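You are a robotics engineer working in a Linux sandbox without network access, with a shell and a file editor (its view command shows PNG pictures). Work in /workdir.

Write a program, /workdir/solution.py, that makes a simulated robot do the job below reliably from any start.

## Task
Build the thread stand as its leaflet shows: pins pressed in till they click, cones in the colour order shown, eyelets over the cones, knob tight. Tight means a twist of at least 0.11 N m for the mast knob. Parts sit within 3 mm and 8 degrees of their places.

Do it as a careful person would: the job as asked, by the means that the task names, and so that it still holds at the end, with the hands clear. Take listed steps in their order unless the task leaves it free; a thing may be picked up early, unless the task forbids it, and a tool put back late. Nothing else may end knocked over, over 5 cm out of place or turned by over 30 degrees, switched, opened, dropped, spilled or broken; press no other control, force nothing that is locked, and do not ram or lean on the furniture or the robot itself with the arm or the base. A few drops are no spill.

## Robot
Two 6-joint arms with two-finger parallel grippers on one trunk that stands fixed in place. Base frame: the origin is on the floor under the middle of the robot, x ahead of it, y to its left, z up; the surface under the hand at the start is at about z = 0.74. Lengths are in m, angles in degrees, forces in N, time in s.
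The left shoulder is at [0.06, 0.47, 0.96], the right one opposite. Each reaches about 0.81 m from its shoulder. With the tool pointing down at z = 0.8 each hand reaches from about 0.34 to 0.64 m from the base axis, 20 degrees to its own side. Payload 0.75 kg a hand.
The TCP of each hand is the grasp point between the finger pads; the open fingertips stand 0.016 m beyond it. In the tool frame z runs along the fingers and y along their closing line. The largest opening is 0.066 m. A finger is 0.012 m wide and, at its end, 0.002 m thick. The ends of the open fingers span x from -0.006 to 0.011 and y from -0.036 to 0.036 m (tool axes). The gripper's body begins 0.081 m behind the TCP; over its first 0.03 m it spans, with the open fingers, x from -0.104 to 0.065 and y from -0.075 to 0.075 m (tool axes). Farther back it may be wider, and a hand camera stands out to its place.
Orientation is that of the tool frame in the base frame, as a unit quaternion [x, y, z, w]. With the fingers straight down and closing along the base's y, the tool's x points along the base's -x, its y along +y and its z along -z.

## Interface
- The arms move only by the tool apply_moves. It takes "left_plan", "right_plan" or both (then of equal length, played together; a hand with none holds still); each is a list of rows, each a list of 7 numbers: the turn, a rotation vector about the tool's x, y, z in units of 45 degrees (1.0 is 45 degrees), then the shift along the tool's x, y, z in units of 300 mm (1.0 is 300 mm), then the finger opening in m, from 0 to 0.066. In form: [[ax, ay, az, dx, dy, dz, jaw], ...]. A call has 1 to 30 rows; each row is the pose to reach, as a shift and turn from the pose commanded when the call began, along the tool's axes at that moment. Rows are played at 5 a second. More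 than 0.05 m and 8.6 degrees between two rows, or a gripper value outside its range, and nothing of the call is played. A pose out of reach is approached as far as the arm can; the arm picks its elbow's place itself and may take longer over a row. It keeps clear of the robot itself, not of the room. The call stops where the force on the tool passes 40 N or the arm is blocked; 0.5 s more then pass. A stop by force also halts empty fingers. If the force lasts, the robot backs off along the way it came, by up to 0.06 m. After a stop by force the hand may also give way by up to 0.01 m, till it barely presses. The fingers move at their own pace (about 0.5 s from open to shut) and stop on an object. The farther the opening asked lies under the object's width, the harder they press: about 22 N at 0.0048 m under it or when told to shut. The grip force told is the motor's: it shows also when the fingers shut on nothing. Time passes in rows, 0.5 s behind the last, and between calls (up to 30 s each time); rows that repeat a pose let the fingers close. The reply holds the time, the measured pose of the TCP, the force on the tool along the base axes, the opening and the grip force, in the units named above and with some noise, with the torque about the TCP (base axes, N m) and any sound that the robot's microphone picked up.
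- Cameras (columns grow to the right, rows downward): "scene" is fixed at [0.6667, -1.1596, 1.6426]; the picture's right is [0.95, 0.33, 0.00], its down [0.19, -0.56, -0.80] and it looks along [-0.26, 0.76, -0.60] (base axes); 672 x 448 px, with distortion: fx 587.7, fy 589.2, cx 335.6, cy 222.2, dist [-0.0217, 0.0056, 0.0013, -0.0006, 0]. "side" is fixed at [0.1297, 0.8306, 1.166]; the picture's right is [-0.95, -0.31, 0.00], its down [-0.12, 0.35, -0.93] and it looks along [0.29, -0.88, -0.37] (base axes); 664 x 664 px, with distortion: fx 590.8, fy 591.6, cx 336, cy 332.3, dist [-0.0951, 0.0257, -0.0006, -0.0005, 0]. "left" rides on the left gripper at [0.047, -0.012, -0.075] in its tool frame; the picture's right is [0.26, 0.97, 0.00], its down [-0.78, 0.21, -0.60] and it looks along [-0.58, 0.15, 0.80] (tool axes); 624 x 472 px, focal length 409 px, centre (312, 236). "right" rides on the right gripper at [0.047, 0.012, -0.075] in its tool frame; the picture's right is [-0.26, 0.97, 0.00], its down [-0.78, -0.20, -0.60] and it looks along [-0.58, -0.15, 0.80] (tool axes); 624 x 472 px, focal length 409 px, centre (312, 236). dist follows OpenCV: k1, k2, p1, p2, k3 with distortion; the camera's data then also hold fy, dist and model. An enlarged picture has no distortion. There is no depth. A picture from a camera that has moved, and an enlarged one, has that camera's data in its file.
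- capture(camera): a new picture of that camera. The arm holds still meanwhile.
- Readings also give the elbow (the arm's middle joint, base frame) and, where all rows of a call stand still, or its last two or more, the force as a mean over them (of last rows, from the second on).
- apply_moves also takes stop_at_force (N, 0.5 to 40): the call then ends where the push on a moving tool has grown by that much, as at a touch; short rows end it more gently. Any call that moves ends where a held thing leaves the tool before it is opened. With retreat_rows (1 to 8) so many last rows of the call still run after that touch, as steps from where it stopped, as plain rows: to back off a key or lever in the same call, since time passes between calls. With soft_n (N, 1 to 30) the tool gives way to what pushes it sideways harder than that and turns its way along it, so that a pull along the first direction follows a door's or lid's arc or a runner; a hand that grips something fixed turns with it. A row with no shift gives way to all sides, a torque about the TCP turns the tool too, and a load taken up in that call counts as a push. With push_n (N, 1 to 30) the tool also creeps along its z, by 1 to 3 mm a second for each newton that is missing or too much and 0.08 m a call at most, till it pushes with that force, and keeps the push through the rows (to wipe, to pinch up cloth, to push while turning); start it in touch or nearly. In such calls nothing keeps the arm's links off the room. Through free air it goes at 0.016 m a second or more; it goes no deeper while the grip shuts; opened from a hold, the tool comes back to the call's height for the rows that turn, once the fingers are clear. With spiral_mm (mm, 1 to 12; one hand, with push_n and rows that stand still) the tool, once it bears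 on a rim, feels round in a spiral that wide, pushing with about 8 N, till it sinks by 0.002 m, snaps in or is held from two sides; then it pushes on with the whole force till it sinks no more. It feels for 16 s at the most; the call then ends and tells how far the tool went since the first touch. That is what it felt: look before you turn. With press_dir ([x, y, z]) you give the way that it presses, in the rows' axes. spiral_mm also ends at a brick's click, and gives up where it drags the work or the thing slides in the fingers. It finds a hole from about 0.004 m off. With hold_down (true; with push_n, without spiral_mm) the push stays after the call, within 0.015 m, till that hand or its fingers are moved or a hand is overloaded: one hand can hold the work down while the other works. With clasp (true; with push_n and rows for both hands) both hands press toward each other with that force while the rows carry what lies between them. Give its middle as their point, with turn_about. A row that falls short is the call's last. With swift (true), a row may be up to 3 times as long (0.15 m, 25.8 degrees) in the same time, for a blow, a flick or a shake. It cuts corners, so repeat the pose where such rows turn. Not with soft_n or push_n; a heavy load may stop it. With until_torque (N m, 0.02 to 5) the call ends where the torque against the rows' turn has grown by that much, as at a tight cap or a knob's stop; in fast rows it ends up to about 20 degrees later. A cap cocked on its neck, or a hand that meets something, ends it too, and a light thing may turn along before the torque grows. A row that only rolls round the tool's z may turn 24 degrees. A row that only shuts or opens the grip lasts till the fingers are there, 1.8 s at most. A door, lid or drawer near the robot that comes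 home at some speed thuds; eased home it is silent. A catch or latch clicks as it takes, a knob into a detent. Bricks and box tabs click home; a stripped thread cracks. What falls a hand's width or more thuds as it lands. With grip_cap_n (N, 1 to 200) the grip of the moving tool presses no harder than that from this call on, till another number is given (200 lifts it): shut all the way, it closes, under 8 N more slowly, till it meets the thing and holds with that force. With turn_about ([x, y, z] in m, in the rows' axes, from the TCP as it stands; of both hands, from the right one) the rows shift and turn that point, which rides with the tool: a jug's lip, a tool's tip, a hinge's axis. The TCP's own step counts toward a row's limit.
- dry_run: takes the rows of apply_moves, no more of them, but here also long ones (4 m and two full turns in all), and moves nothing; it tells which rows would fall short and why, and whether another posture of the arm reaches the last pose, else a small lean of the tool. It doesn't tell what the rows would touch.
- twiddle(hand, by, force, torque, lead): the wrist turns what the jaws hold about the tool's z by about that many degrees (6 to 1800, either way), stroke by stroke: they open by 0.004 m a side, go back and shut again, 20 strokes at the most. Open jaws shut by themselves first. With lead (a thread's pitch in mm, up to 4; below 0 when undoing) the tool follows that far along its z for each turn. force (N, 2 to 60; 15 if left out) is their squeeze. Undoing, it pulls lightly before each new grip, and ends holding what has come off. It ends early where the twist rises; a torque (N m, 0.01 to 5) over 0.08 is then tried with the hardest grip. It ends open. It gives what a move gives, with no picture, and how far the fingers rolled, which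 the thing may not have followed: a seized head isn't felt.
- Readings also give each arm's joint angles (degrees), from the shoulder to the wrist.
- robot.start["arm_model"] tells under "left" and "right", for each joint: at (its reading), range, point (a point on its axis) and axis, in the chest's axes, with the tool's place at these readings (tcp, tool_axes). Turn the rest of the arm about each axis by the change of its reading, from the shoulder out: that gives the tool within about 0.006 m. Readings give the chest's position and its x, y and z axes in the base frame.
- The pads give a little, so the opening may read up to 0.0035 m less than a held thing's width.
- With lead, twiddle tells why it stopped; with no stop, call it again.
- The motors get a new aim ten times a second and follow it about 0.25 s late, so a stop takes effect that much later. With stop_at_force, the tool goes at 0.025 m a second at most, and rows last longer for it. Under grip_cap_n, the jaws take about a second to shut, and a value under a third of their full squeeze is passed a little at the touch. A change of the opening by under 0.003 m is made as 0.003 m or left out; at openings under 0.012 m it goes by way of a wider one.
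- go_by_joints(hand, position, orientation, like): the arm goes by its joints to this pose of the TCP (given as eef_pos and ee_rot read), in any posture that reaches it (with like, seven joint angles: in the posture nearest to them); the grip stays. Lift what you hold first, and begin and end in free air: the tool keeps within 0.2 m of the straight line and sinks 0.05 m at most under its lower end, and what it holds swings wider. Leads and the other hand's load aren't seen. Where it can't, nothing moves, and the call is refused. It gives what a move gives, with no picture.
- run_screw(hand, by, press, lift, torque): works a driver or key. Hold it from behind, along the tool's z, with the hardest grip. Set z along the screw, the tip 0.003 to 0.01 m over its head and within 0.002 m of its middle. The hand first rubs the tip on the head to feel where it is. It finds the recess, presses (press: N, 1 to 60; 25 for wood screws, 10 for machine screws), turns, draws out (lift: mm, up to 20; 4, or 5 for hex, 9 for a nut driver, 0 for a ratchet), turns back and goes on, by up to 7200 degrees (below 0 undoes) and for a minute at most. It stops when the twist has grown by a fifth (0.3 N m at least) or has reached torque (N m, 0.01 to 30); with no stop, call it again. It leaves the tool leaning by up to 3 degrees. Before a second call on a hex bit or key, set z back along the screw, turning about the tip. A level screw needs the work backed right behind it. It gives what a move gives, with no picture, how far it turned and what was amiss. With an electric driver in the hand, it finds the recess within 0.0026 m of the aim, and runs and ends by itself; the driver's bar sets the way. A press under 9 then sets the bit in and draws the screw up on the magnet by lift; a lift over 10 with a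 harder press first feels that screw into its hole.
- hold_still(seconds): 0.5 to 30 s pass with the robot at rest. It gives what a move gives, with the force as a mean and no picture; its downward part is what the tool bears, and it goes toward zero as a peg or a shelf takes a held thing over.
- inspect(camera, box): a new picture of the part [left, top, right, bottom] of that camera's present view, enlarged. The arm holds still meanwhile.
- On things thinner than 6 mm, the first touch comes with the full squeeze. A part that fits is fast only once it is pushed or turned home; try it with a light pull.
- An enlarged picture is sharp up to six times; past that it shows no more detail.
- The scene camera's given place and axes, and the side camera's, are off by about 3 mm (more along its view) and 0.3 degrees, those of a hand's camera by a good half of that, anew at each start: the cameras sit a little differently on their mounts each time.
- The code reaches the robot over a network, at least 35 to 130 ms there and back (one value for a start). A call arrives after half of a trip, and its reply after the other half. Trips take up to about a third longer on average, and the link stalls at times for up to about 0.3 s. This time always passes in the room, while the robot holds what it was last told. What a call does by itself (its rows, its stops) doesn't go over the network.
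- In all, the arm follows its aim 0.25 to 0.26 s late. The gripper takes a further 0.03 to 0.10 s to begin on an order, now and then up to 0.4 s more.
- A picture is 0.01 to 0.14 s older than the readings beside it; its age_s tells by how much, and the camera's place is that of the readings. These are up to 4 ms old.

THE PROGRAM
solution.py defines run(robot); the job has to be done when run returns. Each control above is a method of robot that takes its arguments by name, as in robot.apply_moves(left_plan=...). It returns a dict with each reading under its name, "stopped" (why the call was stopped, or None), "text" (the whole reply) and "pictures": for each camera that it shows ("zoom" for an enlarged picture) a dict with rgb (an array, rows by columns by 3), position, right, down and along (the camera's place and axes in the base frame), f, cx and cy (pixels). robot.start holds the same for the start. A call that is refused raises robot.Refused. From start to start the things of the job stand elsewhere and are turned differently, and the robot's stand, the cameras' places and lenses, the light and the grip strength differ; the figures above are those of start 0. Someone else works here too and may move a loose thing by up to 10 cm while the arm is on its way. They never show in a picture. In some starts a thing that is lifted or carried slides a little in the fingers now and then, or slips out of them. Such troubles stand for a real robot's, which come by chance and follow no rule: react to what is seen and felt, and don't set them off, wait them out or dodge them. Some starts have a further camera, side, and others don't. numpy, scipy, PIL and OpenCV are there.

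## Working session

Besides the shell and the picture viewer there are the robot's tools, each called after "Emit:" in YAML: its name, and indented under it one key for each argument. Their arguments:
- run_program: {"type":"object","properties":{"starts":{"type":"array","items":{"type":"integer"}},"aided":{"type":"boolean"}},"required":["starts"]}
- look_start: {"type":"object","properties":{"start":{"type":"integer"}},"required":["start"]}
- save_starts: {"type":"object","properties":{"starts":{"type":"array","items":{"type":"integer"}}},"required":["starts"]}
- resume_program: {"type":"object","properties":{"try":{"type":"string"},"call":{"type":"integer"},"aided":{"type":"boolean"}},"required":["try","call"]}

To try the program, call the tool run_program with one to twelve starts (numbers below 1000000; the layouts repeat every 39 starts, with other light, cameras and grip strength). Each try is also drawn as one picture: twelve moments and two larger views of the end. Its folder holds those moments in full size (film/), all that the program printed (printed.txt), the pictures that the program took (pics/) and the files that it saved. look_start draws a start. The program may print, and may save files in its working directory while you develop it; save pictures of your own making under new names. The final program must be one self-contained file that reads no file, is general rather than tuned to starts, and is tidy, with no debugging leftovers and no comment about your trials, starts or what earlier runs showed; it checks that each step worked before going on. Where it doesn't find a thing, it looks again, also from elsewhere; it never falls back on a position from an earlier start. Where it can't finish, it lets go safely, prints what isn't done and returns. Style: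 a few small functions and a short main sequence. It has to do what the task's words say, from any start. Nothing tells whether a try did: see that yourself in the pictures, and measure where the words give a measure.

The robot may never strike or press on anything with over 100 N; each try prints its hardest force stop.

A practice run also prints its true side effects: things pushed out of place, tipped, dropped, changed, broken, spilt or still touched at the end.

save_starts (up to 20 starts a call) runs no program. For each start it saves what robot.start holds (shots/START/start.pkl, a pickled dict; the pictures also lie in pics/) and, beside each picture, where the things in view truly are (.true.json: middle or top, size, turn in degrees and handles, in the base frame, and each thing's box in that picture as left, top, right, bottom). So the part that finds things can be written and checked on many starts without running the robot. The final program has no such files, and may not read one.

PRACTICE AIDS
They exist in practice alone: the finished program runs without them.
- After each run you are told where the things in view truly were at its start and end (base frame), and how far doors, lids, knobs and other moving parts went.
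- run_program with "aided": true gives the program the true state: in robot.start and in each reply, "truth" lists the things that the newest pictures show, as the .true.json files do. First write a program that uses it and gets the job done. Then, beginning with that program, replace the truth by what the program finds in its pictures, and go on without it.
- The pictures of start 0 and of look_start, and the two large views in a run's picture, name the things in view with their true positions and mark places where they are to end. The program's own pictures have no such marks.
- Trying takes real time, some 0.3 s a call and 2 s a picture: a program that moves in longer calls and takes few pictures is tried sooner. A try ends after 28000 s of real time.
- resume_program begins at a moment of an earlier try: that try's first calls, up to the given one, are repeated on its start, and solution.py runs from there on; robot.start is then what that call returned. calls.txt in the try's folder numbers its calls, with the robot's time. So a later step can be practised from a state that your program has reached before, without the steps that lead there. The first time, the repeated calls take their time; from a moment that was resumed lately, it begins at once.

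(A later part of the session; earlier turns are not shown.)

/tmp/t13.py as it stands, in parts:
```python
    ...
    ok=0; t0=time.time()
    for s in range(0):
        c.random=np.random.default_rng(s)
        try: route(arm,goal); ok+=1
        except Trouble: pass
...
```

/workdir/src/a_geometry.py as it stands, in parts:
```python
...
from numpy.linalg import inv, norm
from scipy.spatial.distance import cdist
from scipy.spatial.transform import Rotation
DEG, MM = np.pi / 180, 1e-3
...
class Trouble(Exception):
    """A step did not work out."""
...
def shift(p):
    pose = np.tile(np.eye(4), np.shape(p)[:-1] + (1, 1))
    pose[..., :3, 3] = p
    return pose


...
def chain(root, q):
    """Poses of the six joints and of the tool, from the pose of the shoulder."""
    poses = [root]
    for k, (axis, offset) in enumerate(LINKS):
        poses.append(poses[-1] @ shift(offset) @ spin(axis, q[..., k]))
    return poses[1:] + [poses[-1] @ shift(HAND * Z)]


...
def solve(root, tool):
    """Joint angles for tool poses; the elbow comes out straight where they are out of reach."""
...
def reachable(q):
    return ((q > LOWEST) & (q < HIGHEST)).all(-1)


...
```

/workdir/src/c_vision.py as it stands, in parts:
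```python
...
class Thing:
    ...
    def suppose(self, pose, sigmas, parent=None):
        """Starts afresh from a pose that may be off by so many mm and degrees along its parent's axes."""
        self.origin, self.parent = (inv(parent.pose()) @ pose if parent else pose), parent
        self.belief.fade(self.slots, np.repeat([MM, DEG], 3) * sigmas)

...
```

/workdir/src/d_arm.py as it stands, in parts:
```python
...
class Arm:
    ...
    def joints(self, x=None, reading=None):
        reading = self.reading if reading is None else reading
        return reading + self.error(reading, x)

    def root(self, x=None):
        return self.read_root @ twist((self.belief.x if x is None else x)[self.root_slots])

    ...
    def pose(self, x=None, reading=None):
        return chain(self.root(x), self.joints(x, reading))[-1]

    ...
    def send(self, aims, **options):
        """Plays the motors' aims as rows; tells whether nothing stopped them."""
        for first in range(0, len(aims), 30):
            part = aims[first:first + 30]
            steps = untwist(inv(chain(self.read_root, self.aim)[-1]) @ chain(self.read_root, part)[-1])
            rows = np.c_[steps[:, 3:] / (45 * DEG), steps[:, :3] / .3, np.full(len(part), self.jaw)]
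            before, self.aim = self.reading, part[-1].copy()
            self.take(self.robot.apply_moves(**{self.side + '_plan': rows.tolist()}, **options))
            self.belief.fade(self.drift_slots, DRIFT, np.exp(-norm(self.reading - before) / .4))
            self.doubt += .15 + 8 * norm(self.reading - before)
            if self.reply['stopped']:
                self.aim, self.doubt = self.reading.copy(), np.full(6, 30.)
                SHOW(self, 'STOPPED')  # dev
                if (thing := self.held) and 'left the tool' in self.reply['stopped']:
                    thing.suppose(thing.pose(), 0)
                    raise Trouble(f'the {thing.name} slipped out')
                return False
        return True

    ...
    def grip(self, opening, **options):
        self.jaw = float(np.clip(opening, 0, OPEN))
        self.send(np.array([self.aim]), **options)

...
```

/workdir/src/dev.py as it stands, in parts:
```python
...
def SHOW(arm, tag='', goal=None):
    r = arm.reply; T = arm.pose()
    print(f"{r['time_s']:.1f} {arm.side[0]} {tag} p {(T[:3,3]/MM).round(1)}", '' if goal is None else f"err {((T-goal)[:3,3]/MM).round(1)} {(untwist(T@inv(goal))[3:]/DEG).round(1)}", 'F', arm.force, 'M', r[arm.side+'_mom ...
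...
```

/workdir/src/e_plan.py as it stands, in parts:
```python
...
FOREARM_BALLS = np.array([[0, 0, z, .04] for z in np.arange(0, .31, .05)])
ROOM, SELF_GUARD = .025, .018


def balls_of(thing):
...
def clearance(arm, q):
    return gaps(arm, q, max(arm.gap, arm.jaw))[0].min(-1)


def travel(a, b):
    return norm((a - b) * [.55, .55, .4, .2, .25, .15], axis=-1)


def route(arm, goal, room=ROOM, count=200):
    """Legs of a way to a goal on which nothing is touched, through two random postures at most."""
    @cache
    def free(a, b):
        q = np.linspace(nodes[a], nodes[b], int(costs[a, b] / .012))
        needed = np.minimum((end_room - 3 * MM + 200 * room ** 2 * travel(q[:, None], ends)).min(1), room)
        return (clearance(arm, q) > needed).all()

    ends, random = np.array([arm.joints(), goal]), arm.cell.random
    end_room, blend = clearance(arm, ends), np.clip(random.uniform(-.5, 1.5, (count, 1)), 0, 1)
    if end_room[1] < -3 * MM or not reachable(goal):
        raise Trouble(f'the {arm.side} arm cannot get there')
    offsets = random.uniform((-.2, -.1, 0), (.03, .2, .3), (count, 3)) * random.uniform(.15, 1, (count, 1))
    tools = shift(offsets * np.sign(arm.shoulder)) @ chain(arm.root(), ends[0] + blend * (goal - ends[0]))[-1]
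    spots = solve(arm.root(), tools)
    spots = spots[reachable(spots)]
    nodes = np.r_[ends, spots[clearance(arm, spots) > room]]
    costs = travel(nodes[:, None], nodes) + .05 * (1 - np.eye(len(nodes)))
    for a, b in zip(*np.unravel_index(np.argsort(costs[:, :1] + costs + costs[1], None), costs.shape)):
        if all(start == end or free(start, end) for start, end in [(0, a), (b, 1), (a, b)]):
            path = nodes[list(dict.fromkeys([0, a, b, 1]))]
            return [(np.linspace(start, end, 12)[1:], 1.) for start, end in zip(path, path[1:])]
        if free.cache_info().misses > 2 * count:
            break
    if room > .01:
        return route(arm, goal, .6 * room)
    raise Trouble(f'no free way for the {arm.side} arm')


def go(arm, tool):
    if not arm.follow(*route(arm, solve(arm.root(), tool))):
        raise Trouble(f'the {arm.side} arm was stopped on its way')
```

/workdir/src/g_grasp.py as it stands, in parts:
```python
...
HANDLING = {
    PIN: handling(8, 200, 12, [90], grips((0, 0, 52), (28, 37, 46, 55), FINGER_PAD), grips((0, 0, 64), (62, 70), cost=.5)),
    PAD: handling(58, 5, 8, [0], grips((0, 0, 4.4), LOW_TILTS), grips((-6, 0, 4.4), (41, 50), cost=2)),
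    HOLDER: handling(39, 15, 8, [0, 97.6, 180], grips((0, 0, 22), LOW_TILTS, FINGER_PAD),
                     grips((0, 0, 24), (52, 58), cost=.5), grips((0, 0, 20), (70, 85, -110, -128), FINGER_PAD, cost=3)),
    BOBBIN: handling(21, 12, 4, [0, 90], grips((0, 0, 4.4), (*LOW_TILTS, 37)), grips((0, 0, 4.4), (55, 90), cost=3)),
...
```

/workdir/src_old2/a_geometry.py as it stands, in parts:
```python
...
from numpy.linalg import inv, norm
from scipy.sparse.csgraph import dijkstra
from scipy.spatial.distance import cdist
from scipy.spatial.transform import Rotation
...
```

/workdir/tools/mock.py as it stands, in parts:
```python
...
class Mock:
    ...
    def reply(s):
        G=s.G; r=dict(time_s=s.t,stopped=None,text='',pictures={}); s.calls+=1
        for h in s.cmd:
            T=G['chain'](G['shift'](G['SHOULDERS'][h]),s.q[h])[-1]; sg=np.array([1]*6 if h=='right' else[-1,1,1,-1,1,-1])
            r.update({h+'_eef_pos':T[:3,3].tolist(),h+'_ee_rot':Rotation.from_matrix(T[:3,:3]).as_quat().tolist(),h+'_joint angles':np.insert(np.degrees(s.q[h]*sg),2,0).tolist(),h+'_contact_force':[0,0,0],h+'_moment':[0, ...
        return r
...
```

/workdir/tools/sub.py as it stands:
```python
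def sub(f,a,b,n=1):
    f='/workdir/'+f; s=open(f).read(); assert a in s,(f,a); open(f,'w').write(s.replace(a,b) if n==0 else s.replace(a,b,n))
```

```bash
cd /workdir; cp -r src src_old7; cat tools/sub.py; cat > /tmp/e5.py <<'EOF'
exec(open('tools/sub.py').read())
# ---- arm: any sign of an empty hand
sub('src/d_arm.py','''            if self.reply['stopped']:
                self.aim, self.doubt = self.reading.copy(), np.full(6, 30.)
                SHOW(self, 'STOPPED')  # dev
                if (thing := self.held) and 'left the tool' in self.reply['stopped']:
                    thing.suppose(thing.pose(), 0)
                    raise Trouble(f'the {thing.name} slipped out')
                return False
''','''            if stopped := self.reply['stopped']:
                self.aim, self.doubt = self.reading.copy(), np.full(6, 30.)
                SHOW(self, 'STOPPED')  # dev
            if (thing := self.held) and ('left the tool' in str(stopped) or self.gap < .6 * HANDLING[thing.shape].width):
                thing.suppose(thing.pose(), 0)
                raise Trouble(f'the {thing.name} slipped out')
            if stopped:
                return False
''')
sub('src/d_arm.py',"        self.send(np.array([self.aim]), **options)","        return self.send(np.array([self.aim]), **options)")
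# ---- route
s=open('src/e_plan.py').read(); a=s.index('def route'); b=s.index('def go(')
s=s[:a]+'''def waypoints(arm, ends, count):
    """Random postures that lie between two others, but higher and nearer to the shoulder."""
    random = arm.cell.random
    blend = np.clip(random.uniform(-.5, 1.5, (count, 1)), 0, 1)
    offsets = random.uniform((-.25, -.1, 0), (.03, .2, .3), (count, 3)) * random.uniform(.15, 1, (count, 1))
    tools = shift(offsets * np.sign(arm.shoulder)) @ chain(arm.root(), ends[0] + blend * (ends[1] - ends[0]))[-1]
    q = solve(arm.root(), tools)
    return q[reachable(q)]


def shortest_path(nodes, free):
    """The nodes on a short way from the first to the second over free links, if there is one."""
    lengths = cdist(nodes, nodes)
    links = lengths * (lengths <= np.sort(lengths)[:, :14].max(1)[:, None])
    while (before := dijkstra(links, directed=False, indices=1, return_predecessors=True)[1])[0] >= 0:
        path = [0]
        while path[-1] != 1 and free(path[-1], before[path[-1]]):
            path.append(before[path[-1]])
        if path[-1] == 1:
            return path
        links[path[-1], before[path[-1]]] = links[before[path[-1]], path[-1]] = 0


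def route(arm, goal, room=ROOM, count=300):
    """Legs of a way to a goal on which nothing is touched."""
    @cache
    def free(a, b):
        q = np.linspace(nodes[a], nodes[b], int(norm((nodes[a] - nodes[b]) * TRAVEL) / .012) + 4)
        needed = np.minimum((end_room - 3 * MM + 200 * room ** 2 * cdist(q * TRAVEL, ends * TRAVEL)).min(1), room)
        return all((clearance(arm, q[k::3]) > needed[k::3]).all() for k in range(3))

    nodes = ends = np.array([arm.joints(), goal])
    end_room, legs = clearance(arm, ends), []
    if end_room[1] < -3 * MM or not reachable(goal):
        raise Trouble(f'the {arm.side} arm cannot get there')
    if free(0, 1):
        return [(np.linspace(*ends, 12)[1:], 1.)]
    spots = waypoints(arm, ends, count)
    nodes = np.r_[ends, spots[clearance(arm, spots) > room]]
    if not (path := shortest_path(nodes * TRAVEL, free)):
        if room < .01:
            raise Trouble(f'no free way for the {arm.side} arm')
        return route(arm, goal, .6 * room, count + 100)
    while path[1:]:
        last = next(k for k in range(len(path) - 1, 0, -1) if free(path[0], path[k]))
        legs, path = legs + [(np.linspace(nodes[path[0]], nodes[path[last]], 12)[1:], 1.)], path[last:]
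    return legs


'''+s[b:]
s=s.replace('''def travel(a, b):
    return norm((a - b) * [.55, .55, .4, .2, .25, .15], axis=-1)


''','').replace("ROOM, SELF_GUARD = .025, .018\n","ROOM, SELF_GUARD = .025, .018\nTRAVEL = np.array([.55, .55, .4, .2, .25, .15])\n")
open('src/e_plan.py','w').write(s)
sub('src/a_geometry.py',"from scipy.spatial.distance","from scipy.sparse.csgraph import dijkstra\nfrom scipy.spatial.distance")
EOF
python /tmp/e5.py; grep -n "travel(" src/*.py; sed -i 's/range(0)/range(4)/; s#/8#/4#g' /tmp/t13.py; sed -i 's/try: route(arm,goal); ok+=1/try: L=route(arm,goal); ok+=1; print("    legs",len(L),round(sum(norm((l[0][-1]-l[0][0])*TRAVEL)*1.1 for l in L),2),"min clear",round(min(clearance(arm,l[0]).min() for l in L)*1000),end="")/' /tmp/t13.py; timeout 500 python -u /tmp/t13.py 2>&1 | cut -c1-250
```

```text
def sub(f,a,b,n=1):
    f='/workdir/'+f; s=open(f).read(); assert a in s,(f,a); open(f,'w').write(s.replace(a,b) if n==0 else s.replace(a,b,n))
046_start16/mishap2205 goal gap 18.7 136 (np.float64(0.109), 'base') [-21.  51.  50.  -4.  46.   7.] [-68.  42.  73.   8.  32. -14.]
    legs 5 0.71 min clear 19    legs 4 0.79 min clear 19    legs 4 0.78 min clear 19    legs 5 0.81 min clear 19   ok 4 /4 0.4s
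046_start23/mishap2254 goal gap 19.5 133 (np.float64(0.025), 'pin') [-9. 56. 43. -7. 40. 10.] [-55.  37.  64.  39.  59. -70.]
    legs 5 0.82 min clear 19    legs 5 0.88 min clear 19    legs 4 0.92 min clear 19    legs 6 0.86 min clear 19   ok 4 /4 0.4s
046_start36/mishap2183 goal gap 19.5 127 (np.float64(0.025), 'pin') [ -4.  43.  70. -38.  38.  58.] [-56.  42.  54.  -4.  42.   6.]
    legs 4 0.82 min clear 19    legs 3 0.9 min clear 19    legs 4 0.83 min clear 19    legs 5 0.87 min clear 19   ok 4 /4 0.4s
046_start8/mishap1313 goal gap 14.1 132 (np.float64(0.018), 'pin') [ -21.   45.   82.   51.   72. -125.] [ 51.  55.  45.  17.  33. -23.]
    legs 5 1.41 min clear 14    legs 4 1.24 min clear 14    legs 3 1.09 min clear 14    legs 3 1.12 min clear 14   ok 4 /4 0.6s
046_start11/mishap2336 goal gap 19.5 132 (np.float64(0.025), 'pin') [ -6.  36.  87. -46.  81. 125.] [-51.  49.  45. -11.  39.  15.]
    legs 6 0.82 min clear 19    legs 3 0.8 min clear 19    legs 4 0.83 min clear 19    legs 4 0.8 min clear 19   ok 4 /4 0.6s
```

```bash
cd /workdir && wc -l src/*.py && cat src/a_geometry.py src/b_shapes.py
```

```text
  163 src/a_geometry.py
  147 src/b_shapes.py
  285 src/c_vision.py
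  166 src/d_arm.py
   61 src/dev.py
   99 src/e_plan.py
  146 src/f_cell.py
  146 src/g_grasp.py
  276 src/h_handle.py
  143 src/i_job.py
 1632 total
"""Builds the thread stand of the leaflet with two arms and their hand cameras."""
from contextlib import suppress
from copy import copy
from functools import cache
from itertools import pairwise, permutations, product
from types import SimpleNamespace

import cv2
import numpy as np
from numpy.linalg import inv, norm
from scipy.sparse.csgraph import dijkstra
from scipy.spatial.distance import cdist
from scipy.spatial.transform import Rotation

DEG, MM = np.pi / 180, 1e-3
X, Y, Z = np.eye(3)
TABLE, OPEN = .74, .066


class Trouble(Exception):
    """A step did not work out."""


# ---------------------------------------------------------------- geometry

def shift(p):
    pose = np.tile(np.eye(4), np.shape(p)[:-1] + (1, 1))
    pose[..., :3, 3] = p
    return pose


def spin(axis, angle):
    i, j = (axis + 1) % 3, (axis + 2) % 3
    pose = np.tile(np.eye(4), np.shape(angle) + (1, 1))
    pose[..., i, i] = pose[..., j, j] = np.cos(angle)
    pose[..., j, i], pose[..., i, j] = np.sin(angle), -np.sin(angle)
    return pose


def twist(v):
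    pose = shift(v[:3])
    pose[:3, :3] = cv2.Rodrigues(np.array(v[3:], float))[0]
    return pose


def untwist(pose):
    return np.concatenate([pose[..., :3, 3], Rotation.from_matrix(pose[..., :3, :3]).as_rotvec()], -1)


def carry(pose, points):
    return points @ pose[..., :3, :3].swapaxes(-1, -2) + pose[..., None, :3, 3]


def unit(v):
    return v / np.maximum(norm(v, axis=-1, keepdims=True), 1e-12)


def heading(v):
    return np.arctan2(v[..., 1], v[..., 0])


def wrap(angle):
    return (angle + np.pi) % (2 * np.pi) - np.pi


def pointing(point, azimuth, tilt):
    """Tool pose at a point, with the fingers leaning from straight down toward an azimuth."""
    return shift(point) @ spin(2, azimuth) @ spin(1, np.pi - tilt)


def slopes(function, x, step=1e-5):
    here = function(x)
    return np.stack([(function(x + step * e) - here) / step for e in np.eye(len(x))], -1)


# -------------------------------------------------------------- kinematics

SHOULDERS = {'left': np.array([.06, .47, .96]), 'right': np.array([.06, -.47, .96])}
UPPER, FORE, HAND = np.array([.05955, 0, .3]), .3, .19974
LINKS = [(2, 0 * Z), (1, 0 * Z), (1, UPPER), (2, FORE * Z), (1, 0 * Z), (2, 0 * Z)]
CRANK = np.arctan2(UPPER[0], UPPER[2])
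LOWEST, HIGHEST = np.array([[-150, -98, 33, -165, 10, -165], [150, 69.5, 172, 165, 121, 165]]) * DEG
MASSES = [(1, .79, .75 * UPPER), (2, .32, .106 * Z), (3, .41, -.049 * Z), (4, .115, .047 * Z),
          (5, .74, np.array([-.019, 0, .105]))]


def chain(root, q):
    """Poses of the six joints and of the tool, from the pose of the shoulder."""
    poses = [root]
    for k, (axis, offset) in enumerate(LINKS):
        poses.append(poses[-1] @ shift(offset) @ spin(axis, q[..., k]))
    return poses[1:] + [poses[-1] @ shift(HAND * Z)]


def levers(poses, point):
    """How fast a point that rides with the tool moves with each joint."""
    return np.stack([np.cross(pose[..., :3, axis], point - pose[..., :3, 3])
                     for pose, (axis, _) in zip(poses, LINKS)], -1)


def weight_torques(q):
    poses, torques = chain(np.eye(4), q), np.zeros(np.shape(q))
    for link, mass, at in MASSES:
        centre = poses[link][..., :3, :3] @ at + poses[link][..., :3, 3]
        for k in range(1, link + 1):
            axis, lever = poses[k][..., :3, LINKS[k][0]], centre - poses[k][..., :3, 3]
            torques[..., k] += 9.81 * mass * (axis[..., 1] * lever[..., 0] - axis[..., 0] * lever[..., 1])
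    return torques


def solve(root, tool):
    """Joint angles for tool poses; the elbow comes out straight where they are out of reach."""
    tool = inv(root) @ tool
    wrist = tool[..., :3, 3] - HAND * tool[..., :3, 2]
    waist, upper = heading(wrist), norm(UPPER)
    bend = np.arccos(np.clip(((wrist ** 2).sum(-1) - upper ** 2 - FORE ** 2) / (2 * upper * FORE), -1, 1))
    lean = (np.arctan2(norm(wrist[..., :2], axis=-1), wrist[..., 2])
            - np.arctan2(FORE * np.sin(bend), upper + FORE * np.cos(bend)))
    rest = spin(1, -lean - bend) @ spin(2, -waist) @ tool
    return np.stack([waist, lean - CRANK, bend + CRANK, heading(rest[..., :, 2]),
                     np.arccos(np.clip(rest[..., 2, 2], -1, 1)), np.arctan2(rest[..., 2, 1], -rest[..., 2, 0])], -1)


def reachable(q):
    return ((q > LOWEST) & (q < HIGHEST)).all(-1)


# ------------------------------------------------------------------ belief

class Belief:
    """One Kalman filter over the arms' reading errors and the poses of all things."""

    def __init__(self):
        self.x, self.cov = np.zeros(0), np.zeros((0, 0))

    def add(self, sigmas):
        slots = len(self.x) + np.arange(len(sigmas))
        self.x, self.cov = np.pad(self.x, (0, len(slots))), np.pad(self.cov, (0, len(slots)))
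        self.fade(slots, sigmas)
        return slots

    def fade(self, slots, sigmas, keep=0.):
        """Forgets these values, or all but a share of them."""
        self.x[slots] *= keep
        self.cov[slots] *= keep
        self.cov[:, slots] *= keep
        self.cov[slots, slots] += (1 - keep ** 2) * np.square(sigmas)

    def predict(self, pose_of, slots):
        """A pose that depends on these values, its slopes and its covariance."""
        def varied(values):
            x = self.x.copy()
            x[slots] = values
            return untwist(inv(pose) @ pose_of(x))
        pose, jacobian = pose_of(self.x), np.zeros((6, len(self.x)))
        jacobian[:, slots] = slopes(varied, self.x[slots])
        return pose, jacobian, jacobian @ self.cov @ jacobian.T + np.diag(np.repeat([.1 * MM, .02 * DEG], 3) ** 2)

    def correct(self, jacobian, before, change, after):
        gain = self.cov @ jacobian.T @ inv(before)
        self.x += gain @ change
        self.cov -= gain @ (before - after) @ gain.T
        self.cov = (self.cov + self.cov.T) / 2


# ------------------------------------------------------------------ shapes
# An edge point is a row of five vectors: its place, its direction, the normals of the two faces that
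# meet there, and the way in which the colour changes on leaving the thing (zero where any way will do).

ANY, DARK = np.zeros(3), np.ones(3) / 3
COOL = np.array([1, -.5, -.5])


def edge_rows(*columns):
    return np.stack(np.broadcast_arrays(*columns), -2).reshape(-1, 5, 3)


def around(count, offset=0.):
    angle = (np.arange(count) + offset) * 2 * np.pi / count
    return np.stack([np.cos(angle), np.sin(angle), 0 * angle], -1)


def stroke(a, b, spacing, most=36):
    count = int(np.clip(norm(b - a, axis=-1).max() / spacing, 2, most))
    return a + np.multiply.outer((np.arange(count) + .5) / count, b - a)


def lathe(profile, tint, at=(0, 0, 0), foot=True):
    """Edges and bulk of a round body, from its (radius, height) pairs in mm, bottom up."""
    (r, z), at = np.array(profile).T * MM, np.array(at) * MM
    faces = np.r_[[[0, -1]], unit(np.c_[np.diff(z), -np.diff(r)]), [[0, 1]]]
    edges = []
    for k in range(not foot, len(r)):
        out = around(int(np.clip(r[k] / (.4 * MM), 14, 56)))
        below, above = (out * a + Z * b for a, b in faces[k:k + 2])
        edges.append(edge_rows(at + out * r[k] + Z * z[k], np.cross(Z, out), below, above, tint))
    for k in range(len(r) - 1):
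        a, b = (at + around(60) * r[i] + Z * z[i] for i in (k, k + 1))
        sides = (around(60, half) * faces[k + 1, 0] + Z * faces[k + 1, 1] for half in (-.5, .5))
        edges.append(edge_rows(stroke(a, b, 2.5 * MM), unit(b - a), *sides, tint))
    bulk = [[*(at + Z * (z[k] + z[k + 1]) / 2), 0, 0, (z[k + 1] - z[k]) / 2, max(r[k:k + 2])] for k in range(len(r) - 1)]
    return np.concatenate(edges), bulk, []


def block(low, high, tint, foot=True):
    """Edges and bulk of a box between two corners in mm."""
    middle, half = (np.add(high, low) * MM / 2, np.subtract(high, low) * MM / 2)
    edges = []
    for k, a, b in product(range(3), (-1, 1), (-1, 1)):
        along, first, second = np.roll(np.eye(3), -k, 0) * [[1], [a], [b]]
        if foot or (first + second)[2] >= 0:
            centre = middle + (first + second) * half
            edges.append(edge_rows(stroke(centre - along * half, centre + along * half, 1.5 * MM, 140), along, first, second, tint))
    return np.concatenate(edges), [[*middle, *half, 0]], []


def hole(at, size, square=False, tint=DARK):
    """The rim of a hole in a top face; its half width and place are in mm."""
    out = around(4 if square else 16)
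    along = np.cross(Z, out)
    rim = stroke(out - along, out + along, .3) if square else out
    probes = (at + np.r_[around(6) * (size + 3.5), [0 * Z]]) * MM if tint is DARK else []
    return edge_rows((at + rim * size) * MM, along, Z + out * 1e-3, 0 * Z, tint), [], probes


class Shape:
    """A part's edges, its bulk as rounded boxes, its dark holes and its colour against the table's."""

    def __init__(self, *pieces, paint=(0, 0, 0)):
        self.edges, self.bulk, self.holes = (np.array([row for piece in pieces for row in piece[k]]) for k in range(3))
        self.span, self.paint = norm(self.edges[:, 0], axis=1).max(), np.array(paint)
        self.middle = (self.edges[:, 0].min(0) + self.edges[:, 0].max(0)) / 2 / MM
        self.girth, self.round = norm(self.edges[:, 0, :2], axis=1).max(), all(row[6] for row in self.bulk)

    def resting(self, tilt):
        """Its pose on a level when it has tipped over by so many degrees."""
        points = carry(spin(1, tilt * DEG), self.edges[:, 0])
        return shift(-np.r_[points[:, :2].mean(0), points[:, 2].min()] * bool(tilt)) @ spin(1, tilt * DEG)

    def outline(self, eye):
        """Places, directions, outward directions and tints of the edge points that face an eye."""
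        place, along, first, second, tint = self.edges.transpose(1, 0, 2)
        facing = [((eye - place) * face).sum(1) > 0 for face in (first, second)]
        crease = facing[0] & facing[1] & ((first * second).sum(1) < .5)
        keep = (facing[0] != facing[1]) | crease
        outward = np.where(second.any(1)[:, None], first + second, first * [1, 1, 0])
        return place[keep], along[keep], unit(outward[keep]), (tint * ~crease[:, None])[keep]

    def distance(self, points):
        gap = np.abs(points[..., None, :] - self.bulk[:, :3]) - self.bulk[:, 3:6]
        side = norm(np.maximum(gap[..., :2], 0), axis=-1) + np.minimum(gap[..., :2].max(-1), 0) - self.bulk[:, 6]
        return (np.hypot(np.maximum(side, 0), np.maximum(gap[..., 2], 0))
                + np.minimum(np.maximum(side, gap[..., 2]), 0)).min(-1)

    def hides(self, eye, points):
        """Whether the bulk lies between an eye and each point."""
        half = self.bulk[:, 3:6] + .9 * self.bulk[:, 6:] * (X + Y) - .5 * MM
        rays = (eye - points)[:, None] + 1e-9
        middle, reach = (self.bulk[:, :3] - points[:, None]) / rays, np.abs(half / rays)
        return (np.maximum((middle - reach).max(-1), .01) < np.minimum((middle + reach).min(-1), 1)).any(-1)


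def cone(paint):
    return Shape(lathe([(24.8, 4), (27.8, 16), (21.5, 96), (13, 104)], ANY, foot=False),
                 lathe([(11.5, 104), (11.3, 110)], ANY, foot=False), hole((0, 0, 110), 8.8), paint=paint)


ROW = (129, 43, -43, -129)
HOLES = [np.array([0, y, 22]) for y in ROW]
SOCKET, PEG = np.array([60, 0, 22]), np.array([60, -129, 22])
BASE = Shape(block((-42, -170, 0), (78, 170, 22), COOL, foot=False), hole(SOCKET, 6.1, square=True),
             *(hole(at, 4.1) for at in HOLES), lathe([(2.5, 0), (2.5, 18)], ANY, PEG, foot=False), paint=(.04, -.12, -.06))
RACK = Shape(block((-35, -122, 0), (35, 122, 33.5), -COOL, foot=False), paint=(-.2, .27, .27))
PIN = Shape(lathe([(2.5, 0), (4, 1.5), (4, 101.5), (2.5, 103)], ANY))
PAD = Shape(lathe([(28.8, 0), (28.85, 7.2), (28, 8)], DARK), hole((0, 0, 8), 5.5, tint=ANY), paint=(-.95, -.03, -.12))
HOLDER = Shape(lathe([(20.85, 0), (21.35, 5.5), (17.7, 33), (15.1, 36.9)], COOL), hole((0, 0, 36.9), 4.5), paint=(-.24, -.69, -.27))
BOBBIN = Shape(lathe([(10.5, 0), (10.5, 9)], ANY), hole((0, 0, 9), 3.1), paint=(-.18, -.02, -.08))
MAST = Shape(block((-5.8, -5.8, 0), (5.8, 5.8, 199), ANY), block((-4, -4, 199), (4, 4, 211), ANY, foot=False),
             lathe([(3, 211), (3, 222.8), (1.8, 224)], ANY, foot=False))
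CONES = {'pink': cone((.08, .38, -.2)), 'red': cone((-.56, 1.23, -.16)), 'purple': cone((-.32, .33, -.69)),
         'cream': cone((.22, .02, .05))}
BAR = Shape(block((-9, -140, 0), (9, 140, 12), -DARK, foot=False), hole((0, 0, 12), 4.3, square=True),
            *(block((-53, y - 4, 0), (-9, y + 4, 4.4), -DARK, foot=False) for y in ROW),
            *(lathe([(6.7, 0), (6.7, 4.8)], -COOL, (-60, y, 0)) for y in ROW), paint=(.26, -.02, -.065))
KNOB = Shape(lathe([(12.1, 3.2), (12.1, 13.6)], DARK), hole((0, 0, 13.8), 3.2, tint=ANY), paint=(-.85, -.04, -.1))
LEAFLET = Shape((block((0, -210, 0), (.1, 210, 297), ANY)[0], block((0, -210, 0), (90, 210, 297), ANY)[1], []))
TABLETOP = Shape(block((0, 0, -1), (1, 1, 1), ANY))
PLATFORM = Shape(block((-400, -900, 0), (158, 900, 842), ANY))
UNSEEN = Shape(block((450, -700, 0), (850, 700, 250), ANY), block((200, -700, 0), (850, 700, 120), ANY))
SURROUNDINGS = Shape(block((370, -900, 0), (600, 900, 255), ANY), block((-250, 580, 0), (400, 900, 130), ANY),
                     block((80, 580, 0), (400, 900, 280), ANY))

# A finger's corners from the tip to the root, and its carriage; y counts from half the opening.
FINGER = np.array([[-1.3, .6, 16], [8.6, .6, 16], [8.6, 2.1, 16], [-1.3, 2.1, 16],
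                   [-21.4, 5.7, -41.4], [19.3, 5.7, -41.4], [19.3, 30.2, -41.4], [-21.4, 30.2, -41.4]]) * MM
FINGERTIP, FINGER_PAD = np.array([[5.5, 0, 15], [3, 0, 5]]) * MM
CARRIAGE = np.array(list(product((-24, 22), (4, 50), (-48, -70)))) * MM


def open_fingers():
    """The edges of the open fingers as their own camera sees them."""
    pieces = []
    for side, (first, second, share) in product((-1, 1), [(0, 1, 1), (0, 4, .6), (2, 6, .4)]):
        corners = (FINGER + Y * OPEN / 2) * [1, side, 1]
        a, b = corners[first], corners[first] + share * (corners[second] - corners[first])
        eye = unit([.047, 0, -.075] - a)
        out = np.cross(eye, unit(b - a))
        out *= np.sign(out @ (a - corners.mean(0)))
        pieces.append((edge_rows(stroke(a, b, MM), unit(b - a), .1 * out + eye, .1 * out - eye, DARK), [], []))
    return Shape(*pieces)
```

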